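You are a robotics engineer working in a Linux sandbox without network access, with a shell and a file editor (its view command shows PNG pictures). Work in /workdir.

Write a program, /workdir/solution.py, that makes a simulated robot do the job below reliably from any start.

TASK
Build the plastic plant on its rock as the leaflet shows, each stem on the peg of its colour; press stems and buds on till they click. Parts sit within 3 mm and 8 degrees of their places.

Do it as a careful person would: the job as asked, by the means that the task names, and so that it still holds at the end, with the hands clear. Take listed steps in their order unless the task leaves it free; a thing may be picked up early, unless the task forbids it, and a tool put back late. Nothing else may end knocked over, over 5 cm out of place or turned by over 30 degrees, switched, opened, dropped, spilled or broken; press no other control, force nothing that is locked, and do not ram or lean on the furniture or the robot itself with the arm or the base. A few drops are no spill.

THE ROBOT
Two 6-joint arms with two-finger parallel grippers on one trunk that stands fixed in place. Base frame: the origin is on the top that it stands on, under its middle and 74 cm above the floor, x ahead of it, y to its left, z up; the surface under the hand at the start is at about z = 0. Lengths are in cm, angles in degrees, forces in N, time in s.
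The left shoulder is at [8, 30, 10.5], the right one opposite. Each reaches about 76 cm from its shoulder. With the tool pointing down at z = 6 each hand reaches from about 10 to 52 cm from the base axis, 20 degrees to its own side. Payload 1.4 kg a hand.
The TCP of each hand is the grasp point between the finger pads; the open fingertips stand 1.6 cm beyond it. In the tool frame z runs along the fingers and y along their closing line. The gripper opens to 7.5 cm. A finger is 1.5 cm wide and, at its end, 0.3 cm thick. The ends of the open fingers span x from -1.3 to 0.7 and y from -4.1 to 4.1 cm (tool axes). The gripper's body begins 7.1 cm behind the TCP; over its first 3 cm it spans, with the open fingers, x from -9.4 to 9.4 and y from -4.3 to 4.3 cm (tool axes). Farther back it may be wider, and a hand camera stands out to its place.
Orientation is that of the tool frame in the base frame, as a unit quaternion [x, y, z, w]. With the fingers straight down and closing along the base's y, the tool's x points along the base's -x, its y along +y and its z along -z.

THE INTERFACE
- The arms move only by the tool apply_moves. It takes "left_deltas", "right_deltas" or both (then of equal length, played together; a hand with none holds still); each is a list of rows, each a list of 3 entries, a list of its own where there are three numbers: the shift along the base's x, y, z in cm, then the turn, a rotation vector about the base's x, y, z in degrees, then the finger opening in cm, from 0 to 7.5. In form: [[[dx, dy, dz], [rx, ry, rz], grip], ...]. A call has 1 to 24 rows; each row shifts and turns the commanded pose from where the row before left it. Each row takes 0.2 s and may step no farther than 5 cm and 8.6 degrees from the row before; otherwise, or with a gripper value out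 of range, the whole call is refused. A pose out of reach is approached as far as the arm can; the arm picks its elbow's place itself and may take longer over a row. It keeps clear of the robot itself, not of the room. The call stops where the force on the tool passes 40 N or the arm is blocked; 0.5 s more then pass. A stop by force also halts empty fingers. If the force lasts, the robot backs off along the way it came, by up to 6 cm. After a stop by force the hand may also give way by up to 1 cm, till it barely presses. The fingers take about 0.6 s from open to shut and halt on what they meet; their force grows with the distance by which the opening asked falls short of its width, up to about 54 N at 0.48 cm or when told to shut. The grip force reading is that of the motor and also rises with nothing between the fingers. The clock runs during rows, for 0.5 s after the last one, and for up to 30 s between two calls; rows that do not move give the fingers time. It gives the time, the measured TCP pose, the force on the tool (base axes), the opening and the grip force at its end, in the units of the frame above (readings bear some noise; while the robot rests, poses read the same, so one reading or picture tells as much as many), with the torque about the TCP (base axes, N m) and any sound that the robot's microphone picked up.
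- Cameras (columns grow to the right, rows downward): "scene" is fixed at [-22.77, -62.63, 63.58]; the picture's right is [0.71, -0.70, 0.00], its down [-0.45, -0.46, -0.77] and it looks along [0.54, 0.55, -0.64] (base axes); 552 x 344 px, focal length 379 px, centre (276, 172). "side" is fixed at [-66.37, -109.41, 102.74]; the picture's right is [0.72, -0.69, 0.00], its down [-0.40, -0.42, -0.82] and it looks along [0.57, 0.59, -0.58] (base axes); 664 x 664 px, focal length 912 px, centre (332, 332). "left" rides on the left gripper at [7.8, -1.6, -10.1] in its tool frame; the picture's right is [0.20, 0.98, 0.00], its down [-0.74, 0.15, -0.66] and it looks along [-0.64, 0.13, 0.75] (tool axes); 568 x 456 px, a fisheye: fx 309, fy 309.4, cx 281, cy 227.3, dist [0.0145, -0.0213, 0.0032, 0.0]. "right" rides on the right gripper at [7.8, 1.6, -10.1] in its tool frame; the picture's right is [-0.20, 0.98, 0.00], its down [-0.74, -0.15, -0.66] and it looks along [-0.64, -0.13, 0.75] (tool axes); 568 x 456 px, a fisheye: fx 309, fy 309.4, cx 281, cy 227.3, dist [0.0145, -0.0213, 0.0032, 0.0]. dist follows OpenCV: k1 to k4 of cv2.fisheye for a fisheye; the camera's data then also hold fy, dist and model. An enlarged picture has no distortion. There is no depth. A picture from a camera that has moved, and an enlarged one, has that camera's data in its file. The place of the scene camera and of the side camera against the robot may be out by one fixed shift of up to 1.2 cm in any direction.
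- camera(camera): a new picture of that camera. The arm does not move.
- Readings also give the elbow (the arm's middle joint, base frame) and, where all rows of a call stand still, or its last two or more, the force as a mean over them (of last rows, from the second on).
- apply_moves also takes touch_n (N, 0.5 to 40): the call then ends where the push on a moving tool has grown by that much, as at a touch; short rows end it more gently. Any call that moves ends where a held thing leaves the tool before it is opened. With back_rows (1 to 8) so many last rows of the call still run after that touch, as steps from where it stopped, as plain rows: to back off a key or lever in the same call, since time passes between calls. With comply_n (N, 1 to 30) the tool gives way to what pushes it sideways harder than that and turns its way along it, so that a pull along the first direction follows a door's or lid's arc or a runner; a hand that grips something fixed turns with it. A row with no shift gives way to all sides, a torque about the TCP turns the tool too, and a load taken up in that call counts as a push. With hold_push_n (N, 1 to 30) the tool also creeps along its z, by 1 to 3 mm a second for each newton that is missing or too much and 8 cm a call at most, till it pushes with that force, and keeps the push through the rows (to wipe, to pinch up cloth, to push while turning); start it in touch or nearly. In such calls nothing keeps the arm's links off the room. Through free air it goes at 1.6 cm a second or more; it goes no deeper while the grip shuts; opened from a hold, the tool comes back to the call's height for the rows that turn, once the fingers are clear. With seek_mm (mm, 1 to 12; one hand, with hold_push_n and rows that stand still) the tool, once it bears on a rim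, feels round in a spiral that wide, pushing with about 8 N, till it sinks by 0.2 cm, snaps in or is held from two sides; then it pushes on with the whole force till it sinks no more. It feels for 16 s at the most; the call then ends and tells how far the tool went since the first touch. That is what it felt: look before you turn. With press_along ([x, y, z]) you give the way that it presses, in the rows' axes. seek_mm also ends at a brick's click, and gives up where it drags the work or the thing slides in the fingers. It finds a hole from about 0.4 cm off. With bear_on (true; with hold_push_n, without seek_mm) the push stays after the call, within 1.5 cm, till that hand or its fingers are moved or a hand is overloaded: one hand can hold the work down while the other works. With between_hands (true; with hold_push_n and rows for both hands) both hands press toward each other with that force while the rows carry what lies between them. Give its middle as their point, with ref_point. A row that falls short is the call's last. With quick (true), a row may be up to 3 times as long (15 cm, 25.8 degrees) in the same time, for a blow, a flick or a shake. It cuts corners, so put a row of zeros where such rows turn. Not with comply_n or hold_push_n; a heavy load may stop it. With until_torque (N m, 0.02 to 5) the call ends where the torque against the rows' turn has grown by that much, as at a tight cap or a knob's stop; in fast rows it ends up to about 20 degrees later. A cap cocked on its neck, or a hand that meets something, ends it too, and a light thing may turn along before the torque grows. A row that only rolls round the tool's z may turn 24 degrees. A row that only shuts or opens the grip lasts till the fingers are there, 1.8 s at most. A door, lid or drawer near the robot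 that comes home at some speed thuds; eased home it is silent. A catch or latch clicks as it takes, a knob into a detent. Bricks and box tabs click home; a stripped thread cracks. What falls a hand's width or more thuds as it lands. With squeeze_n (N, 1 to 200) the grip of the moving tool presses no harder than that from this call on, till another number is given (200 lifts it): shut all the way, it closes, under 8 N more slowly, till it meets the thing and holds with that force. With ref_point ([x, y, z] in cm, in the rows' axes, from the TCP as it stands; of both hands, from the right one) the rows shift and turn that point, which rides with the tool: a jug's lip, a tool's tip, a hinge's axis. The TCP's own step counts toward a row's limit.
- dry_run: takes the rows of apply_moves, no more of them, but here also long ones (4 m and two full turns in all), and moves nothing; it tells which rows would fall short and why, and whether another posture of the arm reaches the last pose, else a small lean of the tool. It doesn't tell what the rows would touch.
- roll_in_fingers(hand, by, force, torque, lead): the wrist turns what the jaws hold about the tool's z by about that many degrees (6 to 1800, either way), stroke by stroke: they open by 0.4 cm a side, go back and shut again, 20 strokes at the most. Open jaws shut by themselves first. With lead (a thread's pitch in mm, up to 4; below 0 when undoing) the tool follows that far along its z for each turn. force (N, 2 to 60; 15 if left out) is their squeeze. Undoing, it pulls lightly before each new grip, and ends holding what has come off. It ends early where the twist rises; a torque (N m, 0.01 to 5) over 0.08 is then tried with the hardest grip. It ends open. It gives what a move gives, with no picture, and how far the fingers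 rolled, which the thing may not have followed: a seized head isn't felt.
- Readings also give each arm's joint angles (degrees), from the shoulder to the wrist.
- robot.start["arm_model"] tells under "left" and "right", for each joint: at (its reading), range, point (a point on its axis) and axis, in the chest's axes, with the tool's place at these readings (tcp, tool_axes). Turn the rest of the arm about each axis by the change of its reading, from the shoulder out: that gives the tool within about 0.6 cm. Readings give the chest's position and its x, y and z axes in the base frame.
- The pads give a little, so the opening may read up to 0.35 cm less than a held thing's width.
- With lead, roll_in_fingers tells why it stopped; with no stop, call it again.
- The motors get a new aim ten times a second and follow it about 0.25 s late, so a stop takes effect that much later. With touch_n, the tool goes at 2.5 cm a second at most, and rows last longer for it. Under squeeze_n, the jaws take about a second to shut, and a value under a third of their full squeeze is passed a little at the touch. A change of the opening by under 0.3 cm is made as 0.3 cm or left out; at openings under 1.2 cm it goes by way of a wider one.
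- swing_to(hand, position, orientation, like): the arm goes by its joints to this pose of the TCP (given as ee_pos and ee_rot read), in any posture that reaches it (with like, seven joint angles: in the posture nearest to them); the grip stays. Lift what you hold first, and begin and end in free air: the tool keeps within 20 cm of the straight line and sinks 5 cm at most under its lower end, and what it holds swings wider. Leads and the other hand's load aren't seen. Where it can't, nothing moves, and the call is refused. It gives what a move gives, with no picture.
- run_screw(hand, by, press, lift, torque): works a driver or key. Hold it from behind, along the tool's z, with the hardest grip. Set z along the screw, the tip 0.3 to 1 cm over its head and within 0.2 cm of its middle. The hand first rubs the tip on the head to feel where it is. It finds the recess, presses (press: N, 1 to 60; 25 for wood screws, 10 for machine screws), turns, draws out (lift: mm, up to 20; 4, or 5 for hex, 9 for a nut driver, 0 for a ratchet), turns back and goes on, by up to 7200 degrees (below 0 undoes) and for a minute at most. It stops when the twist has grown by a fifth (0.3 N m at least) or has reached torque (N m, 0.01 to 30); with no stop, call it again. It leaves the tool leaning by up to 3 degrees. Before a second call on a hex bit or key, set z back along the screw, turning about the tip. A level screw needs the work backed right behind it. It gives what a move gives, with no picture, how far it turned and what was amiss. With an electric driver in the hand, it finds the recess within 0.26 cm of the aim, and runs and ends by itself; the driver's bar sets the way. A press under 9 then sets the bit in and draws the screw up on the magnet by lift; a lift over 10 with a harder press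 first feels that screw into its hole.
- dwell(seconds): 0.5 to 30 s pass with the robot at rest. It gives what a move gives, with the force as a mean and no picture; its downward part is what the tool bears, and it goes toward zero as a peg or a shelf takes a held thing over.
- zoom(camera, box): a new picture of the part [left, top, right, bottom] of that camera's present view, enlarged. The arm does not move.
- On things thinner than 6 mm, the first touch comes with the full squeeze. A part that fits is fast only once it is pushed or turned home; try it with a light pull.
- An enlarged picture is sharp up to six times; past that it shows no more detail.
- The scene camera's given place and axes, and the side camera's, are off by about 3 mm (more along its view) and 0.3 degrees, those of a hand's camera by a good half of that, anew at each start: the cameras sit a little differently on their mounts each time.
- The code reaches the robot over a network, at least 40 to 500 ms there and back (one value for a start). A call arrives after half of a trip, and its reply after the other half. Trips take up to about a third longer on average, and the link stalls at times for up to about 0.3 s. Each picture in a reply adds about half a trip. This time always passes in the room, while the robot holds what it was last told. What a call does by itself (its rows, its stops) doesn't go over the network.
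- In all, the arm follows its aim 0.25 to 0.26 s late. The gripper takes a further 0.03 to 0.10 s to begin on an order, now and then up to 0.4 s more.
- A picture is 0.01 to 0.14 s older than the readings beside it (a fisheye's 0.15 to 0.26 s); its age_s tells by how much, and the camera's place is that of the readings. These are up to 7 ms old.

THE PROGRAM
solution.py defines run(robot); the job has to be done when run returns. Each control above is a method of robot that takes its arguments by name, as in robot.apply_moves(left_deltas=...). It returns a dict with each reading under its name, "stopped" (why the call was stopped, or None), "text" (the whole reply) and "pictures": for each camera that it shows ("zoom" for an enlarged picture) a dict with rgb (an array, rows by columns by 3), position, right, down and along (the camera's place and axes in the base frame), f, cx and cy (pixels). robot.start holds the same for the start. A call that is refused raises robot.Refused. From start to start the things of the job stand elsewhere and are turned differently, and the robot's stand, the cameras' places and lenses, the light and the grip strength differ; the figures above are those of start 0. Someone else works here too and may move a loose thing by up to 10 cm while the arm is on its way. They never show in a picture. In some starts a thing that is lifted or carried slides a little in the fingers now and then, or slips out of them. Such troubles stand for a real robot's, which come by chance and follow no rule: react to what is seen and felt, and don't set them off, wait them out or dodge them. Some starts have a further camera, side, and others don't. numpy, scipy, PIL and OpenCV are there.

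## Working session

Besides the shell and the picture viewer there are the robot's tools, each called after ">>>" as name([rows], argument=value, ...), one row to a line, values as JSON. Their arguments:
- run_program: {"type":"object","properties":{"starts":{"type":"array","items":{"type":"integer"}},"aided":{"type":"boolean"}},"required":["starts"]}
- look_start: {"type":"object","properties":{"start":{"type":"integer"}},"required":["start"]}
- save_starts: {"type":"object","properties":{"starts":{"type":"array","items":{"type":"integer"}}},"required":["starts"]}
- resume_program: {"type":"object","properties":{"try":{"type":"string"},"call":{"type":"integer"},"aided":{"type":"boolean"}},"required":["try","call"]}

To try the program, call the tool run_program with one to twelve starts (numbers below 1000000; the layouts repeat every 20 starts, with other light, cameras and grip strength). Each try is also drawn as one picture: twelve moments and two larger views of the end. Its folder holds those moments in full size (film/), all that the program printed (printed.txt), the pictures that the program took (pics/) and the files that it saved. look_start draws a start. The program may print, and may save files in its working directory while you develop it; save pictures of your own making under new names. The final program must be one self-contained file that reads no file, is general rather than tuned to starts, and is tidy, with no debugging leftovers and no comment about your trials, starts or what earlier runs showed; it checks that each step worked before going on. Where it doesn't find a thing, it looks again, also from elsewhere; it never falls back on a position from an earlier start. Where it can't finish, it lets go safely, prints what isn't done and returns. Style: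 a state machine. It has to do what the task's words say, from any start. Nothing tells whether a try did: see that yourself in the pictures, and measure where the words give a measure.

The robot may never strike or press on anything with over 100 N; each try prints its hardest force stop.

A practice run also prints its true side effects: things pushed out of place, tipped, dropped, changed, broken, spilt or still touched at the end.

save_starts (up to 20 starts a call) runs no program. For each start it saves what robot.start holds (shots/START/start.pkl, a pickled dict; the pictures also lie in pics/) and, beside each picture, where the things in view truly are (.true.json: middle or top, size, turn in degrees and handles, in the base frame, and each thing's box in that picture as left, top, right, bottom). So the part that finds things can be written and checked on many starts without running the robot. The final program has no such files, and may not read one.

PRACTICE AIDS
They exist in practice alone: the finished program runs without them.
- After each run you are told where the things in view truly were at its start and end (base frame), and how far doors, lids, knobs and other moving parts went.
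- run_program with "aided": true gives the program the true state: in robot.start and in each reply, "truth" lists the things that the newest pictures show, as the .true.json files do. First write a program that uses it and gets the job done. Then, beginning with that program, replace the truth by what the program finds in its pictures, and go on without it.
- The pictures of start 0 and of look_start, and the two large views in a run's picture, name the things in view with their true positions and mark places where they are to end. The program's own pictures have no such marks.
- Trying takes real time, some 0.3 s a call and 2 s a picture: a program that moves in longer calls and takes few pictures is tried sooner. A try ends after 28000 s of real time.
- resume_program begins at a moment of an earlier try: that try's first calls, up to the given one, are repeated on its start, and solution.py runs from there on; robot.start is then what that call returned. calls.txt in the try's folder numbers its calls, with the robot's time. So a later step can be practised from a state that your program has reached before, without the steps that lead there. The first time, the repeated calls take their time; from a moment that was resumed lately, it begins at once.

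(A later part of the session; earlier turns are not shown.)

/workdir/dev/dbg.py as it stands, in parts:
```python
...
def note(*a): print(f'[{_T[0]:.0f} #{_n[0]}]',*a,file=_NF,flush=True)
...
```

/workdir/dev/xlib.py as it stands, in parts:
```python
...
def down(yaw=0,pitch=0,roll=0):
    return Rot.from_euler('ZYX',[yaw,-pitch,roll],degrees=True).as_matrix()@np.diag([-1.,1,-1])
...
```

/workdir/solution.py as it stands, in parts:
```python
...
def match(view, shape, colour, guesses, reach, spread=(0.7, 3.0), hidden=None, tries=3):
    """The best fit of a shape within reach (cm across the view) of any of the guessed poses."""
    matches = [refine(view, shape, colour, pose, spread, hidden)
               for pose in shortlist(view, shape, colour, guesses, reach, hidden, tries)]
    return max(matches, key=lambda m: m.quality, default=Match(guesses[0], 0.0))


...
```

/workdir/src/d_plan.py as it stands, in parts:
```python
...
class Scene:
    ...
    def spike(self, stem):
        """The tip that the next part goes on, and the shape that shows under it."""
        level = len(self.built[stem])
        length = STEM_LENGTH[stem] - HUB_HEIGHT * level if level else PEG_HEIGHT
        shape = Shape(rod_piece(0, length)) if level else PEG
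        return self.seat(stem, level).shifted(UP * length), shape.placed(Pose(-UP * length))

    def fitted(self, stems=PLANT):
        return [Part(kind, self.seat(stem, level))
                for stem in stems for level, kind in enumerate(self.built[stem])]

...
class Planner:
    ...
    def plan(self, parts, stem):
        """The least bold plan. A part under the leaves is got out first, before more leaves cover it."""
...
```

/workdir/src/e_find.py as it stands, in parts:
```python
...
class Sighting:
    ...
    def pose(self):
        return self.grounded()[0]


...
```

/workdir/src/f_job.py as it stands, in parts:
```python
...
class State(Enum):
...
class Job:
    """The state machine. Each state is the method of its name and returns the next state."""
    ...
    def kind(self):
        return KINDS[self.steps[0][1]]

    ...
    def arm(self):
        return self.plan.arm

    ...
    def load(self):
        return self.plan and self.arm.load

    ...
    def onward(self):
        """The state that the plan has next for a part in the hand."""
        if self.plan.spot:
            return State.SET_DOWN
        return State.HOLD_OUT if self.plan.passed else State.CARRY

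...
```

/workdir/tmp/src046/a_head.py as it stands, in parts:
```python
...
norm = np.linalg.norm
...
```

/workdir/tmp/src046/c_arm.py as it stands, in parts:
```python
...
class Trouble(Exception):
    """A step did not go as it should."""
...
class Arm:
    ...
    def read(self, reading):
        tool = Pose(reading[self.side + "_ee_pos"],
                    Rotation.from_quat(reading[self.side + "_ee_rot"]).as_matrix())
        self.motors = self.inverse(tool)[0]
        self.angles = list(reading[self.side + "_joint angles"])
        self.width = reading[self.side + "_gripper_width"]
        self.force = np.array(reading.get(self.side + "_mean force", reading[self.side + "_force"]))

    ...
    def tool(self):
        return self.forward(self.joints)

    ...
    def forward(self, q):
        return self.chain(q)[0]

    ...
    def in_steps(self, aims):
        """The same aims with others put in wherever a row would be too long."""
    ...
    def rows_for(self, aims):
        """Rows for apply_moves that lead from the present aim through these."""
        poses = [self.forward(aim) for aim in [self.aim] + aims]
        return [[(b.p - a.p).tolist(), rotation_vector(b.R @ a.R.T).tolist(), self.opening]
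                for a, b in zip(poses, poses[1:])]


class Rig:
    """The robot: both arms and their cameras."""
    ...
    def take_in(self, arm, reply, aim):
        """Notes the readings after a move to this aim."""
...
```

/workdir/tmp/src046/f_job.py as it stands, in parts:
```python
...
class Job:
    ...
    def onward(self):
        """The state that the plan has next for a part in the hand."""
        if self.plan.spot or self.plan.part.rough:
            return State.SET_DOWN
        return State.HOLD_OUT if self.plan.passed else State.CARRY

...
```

```bash
cd /workdir; cat src/e_find.py; sed -n 328,346p src/d_plan.py; cat dev/t_drop.py; cat b.sh final.sh
```

```text
# --------------------------------------------------------------------------------------------
# Finding things

CELL = 0.25
SIGHT = 40.0  # how far from the camera's foot point parts are looked for
LEAFLET_DISTANCE = 21.0  # what seems to lie farther behind the rock is a drawing on the leaflet
GROUND = np.stack(np.meshgrid(np.arange(5, 58, CELL), np.arange(-64, 64, CELL), [0.0]), -1)[:, :, 0]
LOOKOUTS = [(45, 24, 22, 20), (0, 24, 22, 20), (-20, 16, 13, -6), (-45, 24, 22, 20), (45, 16, 13, -6),
            (85, 24, 22, 20), (20, 30, 28, 35), (60, 28, 20, 45), (-75, 16, 13, -6)]


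def overhead(view, colour, height):
    """Map of the table: how much the picture shows this colour at this height over each cell."""
    return sample(view.tint(colour) * (view.covered == 0), view.project(GROUND + UP * height))


def cell_of(place):
    return np.round((place - GROUND[0, 0])[:2] / CELL).astype(int)[::-1]


def peaks(score, least, count, apart):
    """The cells where a map is highest, at least so far apart."""
    score, found = score.astype(np.float32), []
    while len(found) < count and score.max() > least:
        column, row = cv2.minMaxLoc(score)[3]
        found.append(GROUND[row, column])
        cv2.circle(score, (column, row), int(apart / CELL), 0, -1)
    return found


def patches(view, colour, radius, height):
    """Map of lone patches of about this radius."""
    tint = overhead(view, colour, height)
    _, labels, stats, _ = cv2.connectedComponentsWithStats(np.uint8(tint > 0.2))
    tint *= (stats[:, cv2.CC_STAT_AREA] * CELL ** 2 < 6 * radius ** 2 + 12)[labels]
    return blur(tint, 0.5 * radius / CELL) - blur(tint, 1.5 * radius / CELL)


def bars(view, colour, axis):
    """Map of the sockets of stems that point along this axis: thin bars with a thick end."""
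    def bar(points, half):
        across = unit(np.cross(points - view.pose.p, axis)) * half
        middle = sample(view.log, view.project(points))
        left, right = (middle - sample(view.log, view.project(points + s * across)) for s in (1, -1))
        if colour == "white":
            left, right = np.maximum(left, 0), np.maximum(right, 0)
        return ramp(np.sqrt(np.maximum(0, (left * right).sum(-1))), 0.04, 0.22)

    score, sockets = cv2.erode(overhead(view, colour, 1.1), np.ones((3, 3))), GROUND + 1.1 * UP
    rod = np.linspace(1.9, 6.2, 7)
    for measure in (lambda points: bar(points, 1.2),
                    lambda points: np.mean([bar(points + axis * d, 0.55) for d in rod], 0)):
        seen = score > 0.25
        if seen.any():
            score[seen] *= measure(sockets[seen])
    return score


def hints(view, kind, fallen_at=None):
    """What a wide picture suggests of parts of this kind, near the camera and in plain view:
    a list of likely poses for each. fallen_at: a place near which to look for a lying stem."""
    if kind.form == "stem":
        axes = [UP] if fallen_at is None else [turn(2, yaw)[:, 0] for yaw in range(0, 360, 6)]
        maps = np.array([bars(view, kind.colour, axis) for axis in axes])
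        if fallen_at is not None:
            maps *= norm((GROUND - fallen_at)[..., :2], axis=-1) < 18
        found = [(place, axes[maps[(slice(None), *cell_of(place))].argmax()])
                 for place in peaks(maps.max(0), 0.27, 12, 2.5)]
        # A standing stem looks much like one that lies pointing away, so standing is tried first.
        guesses = [[Pose(place + 1.1 * UP - 0.7 * axis, swing(UP, axis))]
                   for place, seen in found for axis in [UP] + [seen] * (fallen_at is not None)]
    else:
        guesses = [resting(kind, place) for place in
                   peaks(patches(view, kind.colour, kind.radius, 1.3), 0.1, 10, 1.6 * kind.radius + 0.5)]
    bulk = lathe((0.8 * kind.radius, 0.1), (0.8 * kind.radius, min(kind.height, 4.6)), sides=8)
    return [poses for poses in guesses if norm((poses[0].p - view.pose.p)[:2]) < SIGHT
            and view.bares(poses[0] @ bulk) > 0.8][:6]


def rock_hints(view):
    """Poses of the rock that a wide picture suggests: a brown disc between a white and a black."""
    light = sample(view.log.mean(-1), view.project(GROUND + UP * ROCK_TOP))
    contrast = blur(light, 0.6 / CELL) - blur(light, 2.0 / CELL)
    maps = {stem: cv2.dilate(blur(overhead(view, stem, ROCK_TOP), 0.5 / CELL) * ramp(contrast, 0, full),
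                             np.ones((5, 5))) for stem, full in (("white", 0.15), ("black", -0.3))}
    found = []
    for middle in peaks(patches(view, "brown", 1.35, ROCK_TOP), 0.12, 4, 3):
        rocks = [Pose(middle + UP * ROCK_TOP, turn(2, yaw)) for yaw in range(0, 360, 3)]
        scores = 1.0
        for stem, tint in maps.items():
            places = np.array([rock @ [PEG_PLACES[stem], 0, 0] for rock in rocks])
            scores = scores * sample(tint, (places - GROUND[0, 0])[:, :2] / CELL)
        found.append((scores.max(), rocks[scores.argmax()]))
    return [rock for score, rock in sorted(found, key=lambda entry: -entry[0]) if score > 0.12]


def resting(kind, place):
    """The ways in which a part may rest on the table with its middle over a place."""
    upright = Pose(place + UP * TRAY_FLOOR)
    if kind.form == "ring":
        upturned = Pose(upright.along(kind.height), turn(0, 180))
        return spun(upright, kind.period, 6.0) + spun(upturned, kind.period, 6.0)
    if kind.form == "stem":
        return [upright]
    lying = Pose(place + [-1.6, 0, TRAY_FLOOR + 0.63], turn(1, 81))
    return [upright] + [lying.turned(turn(2, yaw), place) for yaw in range(0, 360, 15)]


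def settled(pose):
    """The pose set upright or upside down, if it nearly is."""
    return pose if 9 < pose.tilt < 171 else pose.turned(swing(pose.axis, UP * np.sign(pose.axis[2])))


def match_over(view, twin, guesses, reach):
    """Fits a ring together with the like one under it, so that neither is taken for the other."""
    shape, colour, pairs = twin.kind.shape, twin.kind.colour, []
    for guess in guesses:
        under = shape.placed(Pose(-UP * HUB_HEIGHT, turn(2, Part(twin.kind, guess).spin_to(twin.pose))))
        pairs.append((match(view, Shape(*shape.pieces, *under.pieces), colour, [guess], reach, tries=1), under))
    both, under = max(pairs, key=lambda pair: pair[0].quality)
    alone = match(view, shape, colour, spun(twin.pose, 8), reach)
    note("twin %.2f %.2f" % (both.quality, alone.quality))
    if alone.quality > both.quality + 0.12:
        return Match(both.pose, 0.0)
    return refine(view, shape, colour, both.pose, (0.2, 4.0), under)


@dataclass(eq=False)
class Sighting:
    """A thing as a hand's camera saw it; its place follows the arm's calibration."""
    kind: Kind
    arm: Arm
    motors: np.ndarray
    local: Pose  # in the tool's frame

    @property
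    def distance(self):
        return norm(self.local.p - self.arm.mount.p)

    def grounded(self):
        """The pose slid along the line of sight onto its floor, and by how much that raised it."""
        tool = self.arm.forward(self.motors + self.arm.offsets)
        pose = tool @ self.local
        floor = ROCK_TOP if self.kind.form == "disc" else TRAY_FLOOR
        rise = floor - (pose @ self.kind.shape.corners)[:, 2].min()
        sight = pose.p - tool @ self.arm.mount.p
        return pose.shifted(sight * rise / sight[2]), rise

    @property
    def pose(self):
        return self.grounded()[0]


def calibrate(arms, sightings):
    """Fits the joints' zero offsets so that rings lie flat and all sightings of a thing agree."""
    places = {s: s.pose.p for s in sightings}
    pairs = [(a, b) for a, b in combinations(sightings, 2) if a.kind is b.kind
             and (a.kind.form == "disc" or norm(places[a] - places[b]) < 3)]
    flat = [s for s in sightings if s.kind.period and s.pose.tilt < 12]
    drifts = [arm.jacobian(arm.posture(0, 30, 6, 10))[:3] for arm in arms]

    def misfit(offsets):
        for arm, own in zip(arms, offsets.reshape(2, 6)):
            arm.offsets = own.copy()
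        seen = {s: s.grounded() for s in sightings}
        errors = [[0.0], *(np.r_[np.degrees(seen[s][0].axis[:2]) / 1.0, seen[s][1] / 0.7] for s in flat),
                  *((seen[a][0].p - seen[b][0].p)[:2] / 0.5 for a, b in pairs)]
        errors = np.concatenate(errors)
        return np.r_[errors / (1 + errors ** 2 / 4) ** 0.25, offsets / 2.5,
                     np.concatenate([drift @ arm.offsets for drift, arm in zip(drifts, arms)]) / 0.35]

    misfit(least_squares(misfit, np.concatenate([arm.offsets for arm in arms]), ftol=1e-3).x)


class Finder:
    """Looks for the parts and the rock with the hands' cameras."""

    def __init__(self, rig, scene, planner):
        self.rig, self.scene, self.planner = rig, scene, planner
        self.sightings = []
        self.calibrated = False
        self.traces = {}    # where each stem was last seen or held
        self.fruitless = 0  # surveys in a row that did not find the next part

    def look(self, arm, point=None, radius=None):
        """A picture with the hand's own fingers and body marked as hiding what is behind them."""
        view = self.rig.look(arm, point, radius)
        view.cover(fingers(arm.width), arm.tool)
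        view.cover(Shape(block(*palm(arm.width), 3.0)), arm.tool)
        return view

    def inspect(self, arm, kind, guesses, reach):
        """The best fit of a loose part near the guesses, from an enlarged picture."""
        aslant = kind.form == "stem" and guesses[0].tilt > 5
        height = kind.height / 2 if aslant else min(kind.height / 2, 2.5)
        view = self.look(arm, guesses[0].along(height), max(kind.radius, height) + reach)
        if kind.form == "stem":
            guesses = tipped(guesses[0], 12, 2) if aslant else rocked(view, guesses[0], 9)
        found = match(view, kind.shape, kind.colour, guesses, reach, (1.0, 5.0 if kind.period else 2.0))
        if kind.period and 0.35 < found.quality < 0.8:
            guesses = [pose for lean in tipped(found.pose, 28, 14) for pose in spun(lean, 16, 8.0)]
            again = match(view, kind.shape, kind.colour, guesses, 1.0, (1.0, 6.0))
            found = max(found, again, key=lambda m: m.quality)
        return found

    def inspect_load(self, arm):
        """Measures how the part sits in the fingers; returns whether it is seen there."""
        kind, guess = arm.load.kind, arm.tool @ arm.load.pose
        view = self.look(arm, guess.along(min(kind.height / 2, 1.5)), max(kind.radius, 2.2) + 1.2)
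        found = match(view, kind.shape, kind.colour, spun(guess, 8) if kind.period else rocked(view, guess, 18),
                      1.0, (0.4, 2.0))
        if found.quality < 0.72:
            slid = [guess.shifted(-guess.axis * way) for way in range(4 if kind.form == "stem" else 1)]
            swung = [start.turned(rotation(arm.tool.R[:, 1] * angle), arm.tool.along(0.8))
                     for start in slid for angle in range(-30, 31, 10)]
            guesses = [pose for start in swung for pose in
                       (spun(start, kind.period, 8.0) if kind.period else rocked(view, start, 12, 4.0))]
            again = match(view, kind.shape, kind.colour, guesses, 2.0, (0.7, 5.0), tries=5)
            found = again if again.quality > found.quality + 0.12 else found
        note("load %.2f" % found.quality, found.pose.p - guess.p, "turn %.0f" % norm(rotation_vector(found.pose.R @ guess.R.T)), arm.width)
        if found.quality < (0.5 if kind.period else 0.58):
            return False
        arm.load.pose = arm.tool.inverse() @ found.pose
        if kind.period and found.quality > 0.8 and arm.width < kind.grip_width:
            # A hub lies midway between the fingers, so any offset is that of the camera's mount.
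            offset = np.array([0, arm.load.pose.along(kind.grip_height)[1] / 2, 0])
            arm.mount, arm.load.pose = arm.mount.shifted(-offset), arm.load.pose.shifted(-offset)
        return True

    def inspect_threaded(self, arm, part, span):
        """The pose of a part on its stem, spun by no more than about half the span; or None."""
        kind = part.kind
        view = self.look(arm, part.pose.along(1.0), max(kind.radius, 2.0) + 1.5)
        guesses = spun(part.pose, span) if kind.period else rocked(view, part.pose, 24, 2.0)
        twins = [below for below in self.scene.fitted()
                 if below.kind is kind and norm(below.pose.p - part.pose.p) < 3]
        if twins:
            found = match_over(view, twins[-1], guesses, 1.5)
        else:
            found = match(view, kind.shape, kind.colour, guesses, 1.5, tries=5)
        note("check %.2f" % found.quality, found.pose.p - part.pose.p, "spin %.0f" % part.spin_to(found.pose))
        in_place = norm(found.pose.p - part.pose.p) < 2.0 and found.pose.tilt < 15
        return settled(found.pose) if in_place and found.quality > (0.44 if kind.period else 0.55) else None

    def visit(self, arm, posture):
        """Takes the arm to a posture to look from; returns whether there was a way."""
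        try:
            self.planner.park(self.rig.other(arm))
            self.planner.go(arm, posture)
        except NoWay:
            return False
        return True

    def overlook(self, part, first):
        """The pose of a part on its stem as the first arm, or else the other, sees it; or None."""
        for arm in (first, self.rig.other(first)):
            if self.visit(arm, arm.overlooking(part.pose.p)):
                pose = self.inspect_threaded(arm, part, part.kind.period)
                if pose:
                    return pose
        return None

    def inspect_rings(self, arm, stem):
        """How far each ring on a stem is turned from its place, by level. The stem is fitted from the top down."""
        parts, spins = self.scene.fitted([stem]), {}
        view = self.look(arm, parts[0].pose.along(0.9 * len(parts) + 1), 0.7 * len(parts) + 3.5)
        shift, reach = np.zeros(3), 1.5
        for level in range(len(parts) - 1, 0, -1):
            part, under = parts[level], parts[level - 1]
            guesses = spun(part.pose.shifted(shift), part.kind.period)
            if under.kind is part.kind:
                found = match_over(view, Part(under.kind, under.pose.shifted(shift)), guesses, reach)
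            else:
                found = match(view, part.kind.shape, part.kind.colour, guesses, reach, (reach / 2, 2.0), tries=5)
            note("ring", stem, level, part.kind.colour, "%.2f" % found.quality, found.pose.p - part.pose.p, "spin %.0f" % part.spin_to(found.pose))
            if found.quality > 0.55:
                spins[level], shift, reach = part.spin_to(found.pose), found.pose.p - part.pose.p, 0.4
            view.cover(part.kind.shape, found.pose if level in spins else part.pose.shifted(shift))
        return spins

    def turned_rings(self, stem, least):
        """The turns of those rings on a stem, by level, that all looks show turned by more than least."""
        place, looks, turned = self.scene.seat(stem, 2).p, [], {}
        for arm in sorted(self.rig.arms, key=lambda arm: norm(arm.base - place)):
            arm.opening = 7.5
            if self.visit(arm, arm.overlooking(place)):
                looks.append(self.inspect_rings(arm, stem))
                spins = {level: min((look[level] for look in looks if level in look), key=abs)
                         for level in set().union(*looks)}
                turned = {level: spin for level, spin in spins.items() if abs(spin) > least}
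                if not turned and len(spins) == len(self.scene.built[stem]) - 1:
                    break
        return turned

    @staticmethod
    def sighting(arm, kind, pose):
        return Sighting(kind, arm, arm.motors.copy(), arm.tool.inverse() @ pose)

    def inspect_rock(self, arm, guess):
        """Notes the rock's three discs, if they are there."""
        view = self.look(arm, guess.p, 10.0)
        fits = {stem: match(view, DISCS[stem].shape, stem, [guess @ Pose([x, 0, 0])], 2.0, (1.0, 2.0))
                for stem, x in PEG_PLACES.items()}
        discs = [self.sighting(arm, DISCS[stem], fit.pose) for stem, fit in fits.items()]
        rock = self.rock_from(discs)
        sound = all(fits[stem].quality > 0.45 and norm(rock @ [PEG_PLACES[stem], 0, 0] - disc.pose.p) < 1.0
                    for stem, disc in zip(fits, discs))
        self.sightings += discs * sound
        return sound

    @staticmethod
    def rock_from(sightings):
        places = {stem: [s.pose.p for s in sightings if s.kind is disc] for stem, disc in DISCS.items()}
        if not places["white"]:
            return None
        places = {stem: np.mean(seen, 0) for stem, seen in places.items()}
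        return Pose(np.mean(list(places.values()), 0), turn(2, bearing(places["white"] - places["black"])))

    def parts(self):
        """The loose parts, each as it was seen from nearest by."""
        parts, rock = [], self.scene.rock
        for seen in sorted(self.sightings, key=lambda s: s.distance):
            part = Part(seen.kind, settled(seen.pose))
            drawn = rock is not None and part.middle[0] > rock.p[0] + LEAFLET_DISTANCE
            if seen.kind.form != "disc" and not drawn and all(
                    other.kind is not part.kind or norm(other.middle - part.middle) > 3 for other in parts):
                parts.append(part)
        return parts

    def missing(self, wanted):
        return Counter(wanted) - Counter(part.kind for part in self.parts())

    def untried(self, arm, form, least):
        """Whether calibration still lacks sightings of this form by this arm."""
        return not self.calibrated and sum(s.arm is arm and s.kind.form == form for s in self.sightings) < least

    def scan(self, arm, wanted):
        """Notes what the arm sees of the rock and of the wanted kinds from where it is."""
        view = self.look(arm)
        if not self.scene.fitted():
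            any(self.inspect_rock(arm, guess) for guess in rock_hints(view)[:2])
        for part in self.scene.fitted():
            view.cover(Shape(part.kind.shape.corners), part.pose)
        fallen = {kind: hints(view, kind, self.traces[kind])
                  for kind in self.missing(wanted) if kind in self.traces}
        rock = self.rock_from(self.sightings) or self.scene.rock
        for x in PEG_PLACES.values() if rock else ():
            view.cover(Shape(lathe((2.2, 0), (2.2, 1))), rock @ Pose([x, 0, 0]))
        for kind in sorted(set(wanted), key=lambda kind: (kind.form == "bud", kind.form, kind.colour)):
            for guesses in hints(view, kind) + fallen.get(kind, []):
                known = any(norm((part.middle - guesses[0].p)[:2]) < (3.0 if part.kind is kind else 1.5)
                            for part in self.parts())
                needed = kind in self.missing(wanted) and not known
                if needed or (kind.period and self.untried(arm, "ring", 4)):
                    self.keep(arm, kind, self.inspect(arm, kind, guesses, 1.8))

    def keep(self, arm, kind, found):
        """Keeps a good fit of something that rests on the table and is not on the plant."""
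        seen = self.sighting(arm, kind, found.pose)
        fitted = any(norm((part.pose.p - found.pose.p)[:2]) < 2 for part in self.scene.fitted())
        least = 0.68 if kind.period else 0.92 if Part(kind, found.pose).awkward else 0.8
        if found.quality > least - 0.04 * min(self.fruitless, 3) and abs(seen.grounded()[1]) < 5 and not fitted:
            self.sightings.append(seen)

    def lookouts(self):
        """The arms and postures to look from: round the table, and once at the rock."""
        for lookout in LOOKOUTS:
            for arm in self.rig.arms:
                yield arm, arm.posture(*lookout)
            for arm in self.rig.arms:
                rock = self.rock_from(self.sightings)
                if rock and self.untried(arm, "disc", 6):
                    yield arm, arm.overlooking(rock.p)

    def survey(self, wanted):
        """Looks round till the rock and all wanted parts are found, or all lookouts are used."""
        self.sightings = []
        for arm, posture in self.lookouts():
            if not self.visit(arm, posture):
                continue
            self.scan(arm, wanted)
            if not self.calibrated:
                calibrate(self.rig.arms, self.sightings)
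            self.scene.rock = self.rock_from(self.sightings) or self.scene.rock
            if self.scene.rock and not self.missing(wanted) and not any(
                    self.untried(arm, "disc", 3) or self.untried(arm, "ring", 2) for arm in self.rig.arms):
                break
        self.calibrated = self.scene.rock is not None
        self.scene.loose = self.parts()
        self.fruitless = 0 if any(part.kind is wanted[0] for part in self.scene.loose) else self.fruitless + 1
        for part in self.scene.loose:
            self.trace(part)

    def trace(self, part):
        """Remembers a stem's place, since one that falls is looked for near there."""
        if part.kind.form == "stem":
            self.traces[part.kind] = part.pose.p

    def parked(self, arm):
        return arm.posture(*PARKED), 7.5

    def fits(self, arm, tool, width, load=None, but=None, spare=0.0):
        """Joint angles for a pose that is in reach and clear while the other arm is parked."""
        q, other = arm.solve(tool, 3 + 12 * spare), self.parked(self.rig.other(arm))
        if q is not None and self.gauge(arm, width, load, but, other)(q) > WORK_GAP + spare:
            return q
        return None

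    def stand_off(self, arm, tool, width):
        """Joint angles from which a straight way leads to a grasp, clear of the part."""
        room = self.gauge(arm, width, other=self.parked(self.rig.other(arm)))
        for distance, height in ((0, 3.5), (0, 5), (3, 3.5), (6, 2.5), (8, 2.5), (3, 9)):
            q = arm.solve(tool.shifted(backward(tool) * distance + UP * height))
            if q is not None and room(q) > 1.0:
                return q
        return None

_rng=np.random.default_rng(int(time.time()*1000)%100000); _D=dict(n=None,left=None,job=None); P_DROP=0.4
_choose=Job.choose
def _ch(self):
    if _D['n']!=len(self.steps):
        _D.update(n=len(self.steps),job=self,left=int(_rng.integers(6,95)) if _rng.random()<P_DROP else None)
    return _choose(self)
Job.choose=_ch
_send2=Rig.send
def _sd(self,arm,aims,rest=0,**o):
    j=_D['job']
    if arm.load is None or _D['left'] is None or j.scene.threaded or o or len(aims)<4: return _send2(self,arm,aims,rest,**o)
    aims=arm.in_steps(aims)
    if len(aims)<=_D['left']:
        _D['left']-=len(aims); return _send2(self,arm,aims,rest)
    k=max(1,_D['left']); _D['left']=None
    if k>20: _send2(self,arm,aims[:k-12]); aims=aims[k-12:]; k=12
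    aims=(aims+[aims[-1]]*3)[:k+3]; aims+=[aims[-1]]
    rows=arm.rows_for(aims)
    for r in rows[k:]: r[2]=min(7.5,arm.width+2.2)
    self.take_in(arm,self.robot.apply_moves(**{arm.side+'_deltas':rows}),aims[-1])
    note('!! DROP',arm.load.kind.colour,(arm.tool@arm.load.pose.p).round(0))
    _send2(self,arm,[arm.aim],rest=4)
    raise Trouble('injected slip')
Rig.send=_sd
#!/bin/bash
cd /workdir; cat src/a_head.py src/b_vision.py src/c_arm.py src/d_plan.py src/e_find.py "$@" dev/dbg.py > solution.py; python3 -c "import solution"
#!/bin/bash
cd /workdir; cat src/a_head.py src/b_vision.py src/c_arm.py src/d_plan.py src/e_find.py src/f_job.py | grep -v '^ *note(' > solution.py; python3 -c "import solution"
```

```bash
cd /workdir; python3 - <<'E'
import re
p='src/f_job.py'; s=open(p).read()
s=s.replace("        if self.plan.spot:\n            return State.SET_DOWN","        if self.plan.spot or self.plan.part.rough:\n            return State.SET_DOWN")
open(p,'w').write(s)
E
cat > dev/t_drop2.py <<'E'

_rng=np.random.default_rng(int(time.time()*1000)%100000); _D=dict(seen=set(),near=None,job=None); P_DROP=0.45
_choose=Job.choose
def _ch(self):
    if len(self.steps) not in _D['seen']:
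        _D['seen'].add(len(self.steps))
        ok=self.steps and self.kind.form!='stem' and len(self.scene.fitted())>3
        _D.update(job=self,near=float(_rng.uniform(2.5,9)) if ok and _rng.random()<P_DROP else None)
    return _choose(self)
Job.choose=_ch
_send2=Rig.send
def _sd(self,arm,aims,rest=0,**o):
    j=_D['job']
    if arm.load is None or _D['near'] is None or j.state is not State.CARRY or o or len(aims)<4: return _send2(self,arm,aims,rest,**o)
    aims=arm.in_steps(aims); tip=j.scene.spike(j.stem)[0].p
    close=[i for i,q in enumerate(aims) if norm((arm.forward(q)@arm.load.pose.p-tip)[:2])<_D['near']]
    if not close: return _send2(self,arm,aims,rest)
    k=max(1,close[0]-1); _D['near']=None
    if k>20: _send2(self,arm,aims[:k-12]); aims=aims[k-12:]; k=12
    aims=(aims+[aims[-1]]*3)[:k+3]; aims+=[aims[-1]]
    rows=arm.rows_for(aims)
    for r in rows[k:]: r[2]=min(7.5,arm.width+2.2)
    self.take_in(arm,self.robot.apply_moves(**{arm.side+'_deltas':rows}),aims[-1])
    note('!! DROP',arm.load.kind.colour,(arm.tool@arm.load.pose.p).round(0),'from tip',(arm.tool@arm.load.pose.p-tip).round(0))
    _send2(self,arm,[arm.aim],rest=4)
    raise Trouble('injected slip')
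Rig.send=_sd
E
cat src/c_arm.py | sed -n 150,330p; awk 'length>112 && !/note\(/' src/*.py; ./b.sh src/f_job.py; cd dev; cat fake.py | head -60
```

```text
            way = goal - here
            lead = np.clip(lead + way / 0.15, -1, 1)
            rows = int(max(norm(self.forward(goal).p - self.forward(here).p) / stride,
                           abs(way).sum() / 7.0)) + 1
            aims += [q + lead * self.dead_band(q) for q in np.linspace(here, goal, rows + 1)[1:]]
            here = goal
        return aims + [aims[-1]] * 3 + [here]

    def in_steps(self, aims):
        """The same aims with others put in wherever a row would be too long."""
        steps, last = [], self.aim
        for aim in aims:
            a, b = self.forward(last), self.forward(aim)
            count = int(max(norm(b.p - a.p) / 4.5, norm(rotation_vector(b.R @ a.R.T)) / 8.0)) + 1
            steps += [last + (aim - last) * k / count for k in range(1, count + 1)]
            last = aim
        return steps

    def rows_for(self, aims):
        """Rows for apply_moves that lead from the present aim through these."""
        poses = [self.forward(aim) for aim in [self.aim] + aims]
        return [[(b.p - a.p).tolist(), rotation_vector(b.R @ a.R.T).tolist(), self.opening]
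                for a, b in zip(poses, poses[1:])]


class Rig:
    """The robot: both arms and their cameras."""

    def __init__(self, robot):
        self.robot = robot
        self.arms = [Arm(side, robot.start) for side in ("left", "right")]
        self.clicked = False

    def other(self, arm):
        return self.arms[arm is self.arms[0]]

    def listen(self, reply):
        self.clicked |= "snap" in reply["text"] or "click" in reply["text"]
        return reply

    def take_in(self, arm, reply, aim):
        """Notes the readings after a move to this aim."""
        self.listen(reply)
        for each in self.arms:
            each.read(reply)
        arm.aim = arm.motors.copy() if reply["stopped"] else aim
        if reply["stopped"]:
            raise Trouble("the arm was stopped: " + str(reply["stopped"]))

    def send(self, arm, aims, rest=0, **options):
        """Plays rows of motor aims, then rests for some rows."""
        aims = arm.in_steps(aims)
        aims += [aims[-1]] * rest
        for first in range(0, len(aims), 24):
            chunk = aims[first:first + 24]
            reply = self.robot.apply_moves(**options, **{arm.side + "_deltas": arm.rows_for(chunk)})
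            self.take_in(arm, reply, chunk[-1])
            if "out of reach" in reply["text"]:
                self.settle(arm)
                raise Trouble("the %s arm fell short of its aim" % arm.side)

    def settle(self, arm):
        """Commands the very pose that the arm has, since rows that fall short shift all later ones."""
        pose = arm.forward(arm.motors)
        self.take_in(arm, self.robot.swing_to(
            hand=arm.side, position=pose.p.tolist(), like=arm.angles,
            orientation=Rotation.from_matrix(pose.R).as_quat().tolist()), arm.motors.copy())

    def permits(self, arm, path):
        """Whether the robot lets the arm pass these three sets of joint angles so near its own body."""
        stops = [arm.aim] + [q - arm.offsets for q in path]
        aims = [aim for a, b in zip(stops, stops[1:]) for aim in np.linspace(a, b, 9)[1:]]
        return "body" not in self.robot.dry_run(**{arm.side + "_deltas": arm.rows_for(aims)})["text"]

    def move(self, arm, path):
        """Moves through these joint angles."""
        self.send(arm, arm.aims_along(path, 3.0))

    def glide(self, arm, goal, stride=1.0):
        """Moves the tool along a straight line."""
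        start = arm.tool
        spin = rotation_vector(goal.R @ start.R.T)
        count = int(max(norm(goal.p - start.p) / stride, norm(spin) / 4)) + 1
        path = [arm.solve(start.turned(rotation(spin * t)).shifted((goal.p - start.p) * t), 0.0)
                for t in np.arange(1, count + 1) / count]
        if any(q is None for q in path):
            raise NoWay("the pose is out of reach")
        self.move(arm, path)

    def steer(self, arm, point, goal, tolerance):
        """Turns the wrist till the shoulder alone would bring a point of the tool to the goal.

        A shake that dies away keeps the joints from sticking.
        """
        for _ in range(6):
            here = arm.tool @ point
            turns, shifts = arm.split(here, goal - here)
            moving = np.zeros(6, bool)
            moving[[WRIST_PITCH, WRIST_YAW]] = norm(shifts[:2], axis=1) > tolerance
            if not moving.any():
                return
            aim = arm.aim.copy()
            aim[moving] = (arm.motors - arm.slack)[moving] + turns[:2][moving[[WRIST_PITCH, WRIST_YAW]]]
            self.send(arm, [aim + moving * DEAD_BAND * share for share in SHAKE])
            arm.slack += 0.4 * moving * (np.clip(arm.motors - aim, -1, 1) - arm.slack)

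    def nod(self, arm, height, point):
        """Raises a point of the tool by the shoulder alone; the other joints keep their aims."""
        aims = arm.aims_along([arm.raised(arm.joints, height, arm.tool @ point)], 0.4)
        self.send(arm, [np.where(np.arange(6) == SHOULDER, aim, arm.aim) for aim in aims])

    def lower(self, arm, point, goal, short):
        """Brings a point of the tool down toward the goal by the shoulder alone, to end so far over it."""
        drop = (goal - arm.tool @ point)[2] + short
        if drop < -0.08:
            self.nod(arm, drop, point)

    def descend(self, arm, goal, point, height, tolerance, short=0.0):
        """Comes down on a pose from this height, so that friction throws the tool off the least."""
        q = arm.solve(goal, 0.0)
        if q is None:
            raise NoWay("the pose is out of reach")
        self.glide(arm, arm.forward(arm.raised(q, height)))
        self.steer(arm, point, goal @ point, tolerance)
        self.lower(arm, point, goal @ point, short)

    def straddle(self, arm, goal, short=0.0):
        """Lowers the open fingers round a part, without sweeping sideways into it."""
        drift = arm.jacobian(arm.solve(goal, -20.0))[:3, SHOULDER]
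        if abs(drift @ goal.R[:, 1]) < 0.3 * abs(drift[2]):
            self.descend(arm, goal, np.zeros(3), 2.2, 0.15, short)
        else:
            self.glide(arm, goal.shifted(UP * 2.2))
            self.glide(arm, goal.shifted(UP * short), 0.4)

    def press(self, arm, start, point, force, wiggle, twist):
        """Pushes a point of the tool down with this force, keeping the tool as at start.

        wiggle: how far the wrist circles meanwhile, to free a part that is wedged.
        twist: whether that may turn the part to and fro.
        """
        goal = start.shifted(UP * min(0.0, arm.tool.p[2] - start.p[2]))
        q, ahead = arm.solve(goal, 0.0), arm.solve(goal.shifted(-UP), 0.0)
        if q is None or ahead is None:
            raise NoWay("the pose is out of reach")
        torques = -np.degrees(arm.jacobian(q, goal @ point)[2]) * force / 100
        lead = np.clip((ahead - q) / 0.5, -1, 1) * arm.dead_band(q) * 0.7
        aim = q - arm.offsets + lead + torques / JOINT_STIFFNESS
        spins = arm.jacobian(q)[5]
        roll = 1.0 if twist else np.clip(-spins[WRIST_YAW] / spins[WRIST_ROLL], -1, 1)
        circle = [aim + wiggle * np.r_[0, 0, 0, np.cos(a), np.sin(a), roll * np.sin(a)]
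                  for a in np.arange(8) * np.pi / 4] if wiggle else []
        self.send(arm, [aim, *circle, aim], rest=2)

    def feel_down(self, arm, depth):
        """Lowers the tool by this much, or till it touches something."""
        rows = [[[0, 0, -depth / 12], [0, 0, 0], arm.opening]] * 12
        arm.read(self.robot.apply_moves(touch_n=10, **{arm.side + "_deltas": rows}))
        self.settle(arm)

    def relax(self, arm):
        """Takes off whatever force the arm exerts."""
        self.send(arm, [(arm.aim + arm.motors) / 2, arm.motors], rest=1)
        self.send(arm, [arm.motors])

    def grip(self, arm, opening, squeeze=200):
        arm.opening = float(opening)
        self.send(arm, [arm.aim], rest=3, squeeze_n=squeeze)

    def look(self, arm, point=None, radius=None):
        """A picture from the hand's camera; enlarged to this radius round a point, if given."""
        if point is None:
            picture = self.listen(self.robot.camera(camera=arm.side))["pictures"][arm.side]
        else:
            lens = arm.lens()
            half = np.clip(radius * lens.scale(point), 38, lens.size.min() / 2 - 1)
            middle = np.clip(lens.project(point), half, lens.size - half)
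            box = [int(v) for v in np.r_[middle - half, middle + half]]
            picture = self.listen(self.robot.zoom(camera=arm.side, box=box))["pictures"]["zoom"]
        return View(picture, arm.tool @ arm.mount, arm.cast)

        """How far each ring on a stem is turned from its place, by level. The stem is fitted from the top down."""
                found = match(view, part.kind.shape, part.kind.colour, guesses, reach, (reach / 2, 2.0), tries=5)
# offline planner check on the true layouts
import sys,pickle,json,glob,time,numpy as np
sys.path.insert(0,'/workdir')
import solution as S
from solution import *
np.set_printoptions(precision=1,suppress=True,linewidth=200)
def truth(s):
    T={}
    for f in glob.glob(f'/workdir/shots/{s%20}/**/*.true.json',recursive=True):
        for t in json.load(open(f))['things']: T[(t['name'],round(t['centre'][0]),round(t['centre'][1]))]=t
    return list(T.values())
def colour(t): return next((c for c in KINDS if c in t['name']),'rock')
def layout(s,rng):
    sc=Scene(); T=truth(s); ry=[t for t in T if colour(t)=='rock'][0]['centre'][1]
    sc.rock=Pose([33,ry,ROCK_TOP],turn(2,-90))
    for t in T:
        c=colour(t)
        if c in('green','teal','red','yellow'): sc.loose.append(Part(KINDS[c],Pose([*t['centre'][:2],max(0,t['foot_top_z'][0])],turn(2,t['yaw']))))
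    for c,y in(('brown',-16.7),('white',-24.7),('black',-32.7)): sc.loose.append(Part(KINDS[c],Pose([46,ry+y,.4])))
    for c,y in(('purple',-21.5),('pink',-28.5),('orange',-34.3)):
        g=resting(KINDS[c],np.array([40,ry+y,0.])); sc.loose.append(Part(KINDS[c],g[0] if rng.random()<.3 else g[rng.integers(1,len(g))]))
    P=np.array([p.middle for p in sc.loose]); sc.bounds=(P[:,0].max()+3.5,P[:,1].min(),P[:,1].max())
    return sc
class Fake(Rig):
    def settle(self,a): pass
    def permits(self,a,p): return True
    def move(self,a,p): a.motors=p[-1].copy(); a.width=a.opening; self.legs.append(len(p))
if __name__=='__main__':
  for s in map(int,sys.argv[1:]):
    class R: start=pickle.load(open(f'/workdir/shots/{s%20}/start.pkl','rb'))
    rig=Fake(R); rig.legs=[]; sc=layout(s,np.random.default_rng(s)); P=Planner(rig,sc); t0=time.time(); out=[]
    for a in rig.arms: P.park(a)
    for a in rig.arms:
        for lo in LOOKOUTS:
            q=a.posture(*lo)
            if a.solve(a.forward(q),1.0) is None or P.route(a,q) is None: out.append(f'!lookout {a.side[0]}{lo}')
    for stem,c in STEPS:
      for rep in range(2):
        parts=[p for p in sc.loose if p.kind.colour==c]
        if not parts: out.append('NOPART '+c); sc.built[stem].append(KINDS[c]); break
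        try: pl=P.plan(parts,stem)
        except Trouble: pl=None
        if not pl: out.append(f'NOPLAN {c}{[p.pose.p for p in parts]}'); sc.built[stem].append(KINDS[c]); break
        a=pl.arm; eye=rig.other(a); k=pl.part.kind; load=Part(k,pl.tool.inverse()@pl.part.pose)
        try:
            a.opening=k.opening; P.go(a,P.stand_off(a,pl.tool,k.opening)); sc.loose.remove(pl.part); a.opening=a.width=k.grip_width; a.load=load
            a.motors=a.solve(pl.tool.shifted(UP*3))
            if k.period and pl.part.pose.p[2]>.2: sc.vacant.append(pl.part.pose.p)
            if pl.spot:
                P.go(a,a.solve((pl.spot@load.pose.inverse()).shifted(UP*3))); a.load=None; sc.loose.append(Part(k,pl.spot)); out.append(f'shift[{c} {a.side[0]} {pl.part.pose.p[:2]}->{pl.spot.p[:2]}]'); P.park(a); continue
            q,w=P.placing(a,load,stem) or P.placing(a,load,stem,spare=-.3); eye.opening=7.5; h=P.hinders(a,w,stem); h and (P.park(a),out.append("H")); P.go(eye,w); P.go(a,a.raised(q,1.5)); a.load=None
            th=np.degrees(np.arcsin(-a.forward(q).R[2,0])); ask=wrap(bearing(a.forward(q).R[:,1])-90-bearing(a.forward(q).p-a.base))
            out.append(f'{"!"*LEEWAYS.index(sc.leeway)}{c[:2]}{a.side[0].upper()}{th:.0f}/{ask:.0f}d{norm(eye.lens().pose.p-sc.spike(stem)[0].p):.0f}s{90-angle_between(eye.lens().pose.p-sc.spike(stem)[0].p,UP):.0f}')
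            a.motors=a.solve(a.forward(q).shifted(-UP*2.5)); sc.built[stem].append(k); a.opening=a.width=k.opening
            so=P.stand_off(a,a.tool,k.opening); a.motors=so; P.park(a); P.park(eye)
        except Trouble as e: pickle.dump((rig,sc,P,a,load,pl,stem),open('/workdir/tmp/fail.pkl','wb')) if 0 else print('FAIL',a.side,a.tool.p,pl.part.pose.p,pl.tool.p,pl.tool.R[:,2],eye.tool.p,e); out.append(f"TROUBLE {c} line {e.__traceback__.tb_lineno} {e.__traceback__.tb_next.tb_frame.f_code.co_name}"); [setattr(x,'motors',x.posture(*PARKED)) for x in rig.arms]
        break
    print(s,round(time.time()-t0),'s legs',np.bincount(rig.legs),*out)
```

```bash
cd /workdir; python3 - <<'E'
p='src/e_find.py'; s=open(p).read()
s=s.replace('''"""How far each ring on a stem is turned from its place, by level. The stem is fitted from the top down."""''','''"""How far each ring on a stem is turned from its place, by level. They are matched top down."""''')
s=s.replace('''                found = match(view, part.kind.shape, part.kind.colour, guesses, reach, (reach / 2, 2.0), tries=5)
''','''                found = match(view, part.kind.shape, part.kind.colour, guesses, reach, (reach / 2, 2.0),
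                              tries=5)
''')
open(p,'w').write(s)
E
sed -i 's/P_DROP=0.45/P_DROP=0.35/' dev/t_drop2.py
./b.sh src/f_job.py; cd dev; timeout 500 python3 fake.py 0 6 | cut -c1-600; cd ..; cat dev/t_drop2.py >> solution.py; python3 -c "import solution"
```

```text
0 14 s legs [ 0 86 17  3  1] whR22/-4d27s15 blR22/3d27s15 brR22/-3d27s15 H grR22/-1d30s30 grL22/-2d30s30 H grR22/3d30s30 grL30/-3d30s30 teL22/4d30s30 teL22/-1d30s30 teL30/3d30s30 teL30/10d27s26 reR22/-1d30s30 reR22/-1d30s30 reR22/-0d30s30 yeR22/-2d30s30 yeR22/1d30s30 yeR22/-2d30s30 orR22/-4d27s15 shift[purple r [ 41.6 -29.5]->[ 34.5 -31.3]] puR58/-0d24s15 piR22/-2d24s15
6 16 s legs [ 0 78 41  1] H whL22/-5d27s15 H blL38/-2d27s15 H brL22/2d27s15 grL22/5d30s30 grL22/3d33s30 grL22/-3d30s26 grL22/-6d30s26 teL22/2d33s30 teL22/-1d33s30 teL22/1d30s26 teL22/2d30s26 H reL22/6d30s30 H reL22/-4d33s30 H reL30/-6d30s26 H yeL22/10d30s30 H yeL22/-3d33s30 H yeL22/-0d30s26 H orR50/-2d24s15 shift[purple l [41.6  0.5]->[35.1 -1.9]] H puL58/1d27s15 shift[pink r [40.8 -7.9]->[28.3 -2.7]] H piL58/5d24s15
```

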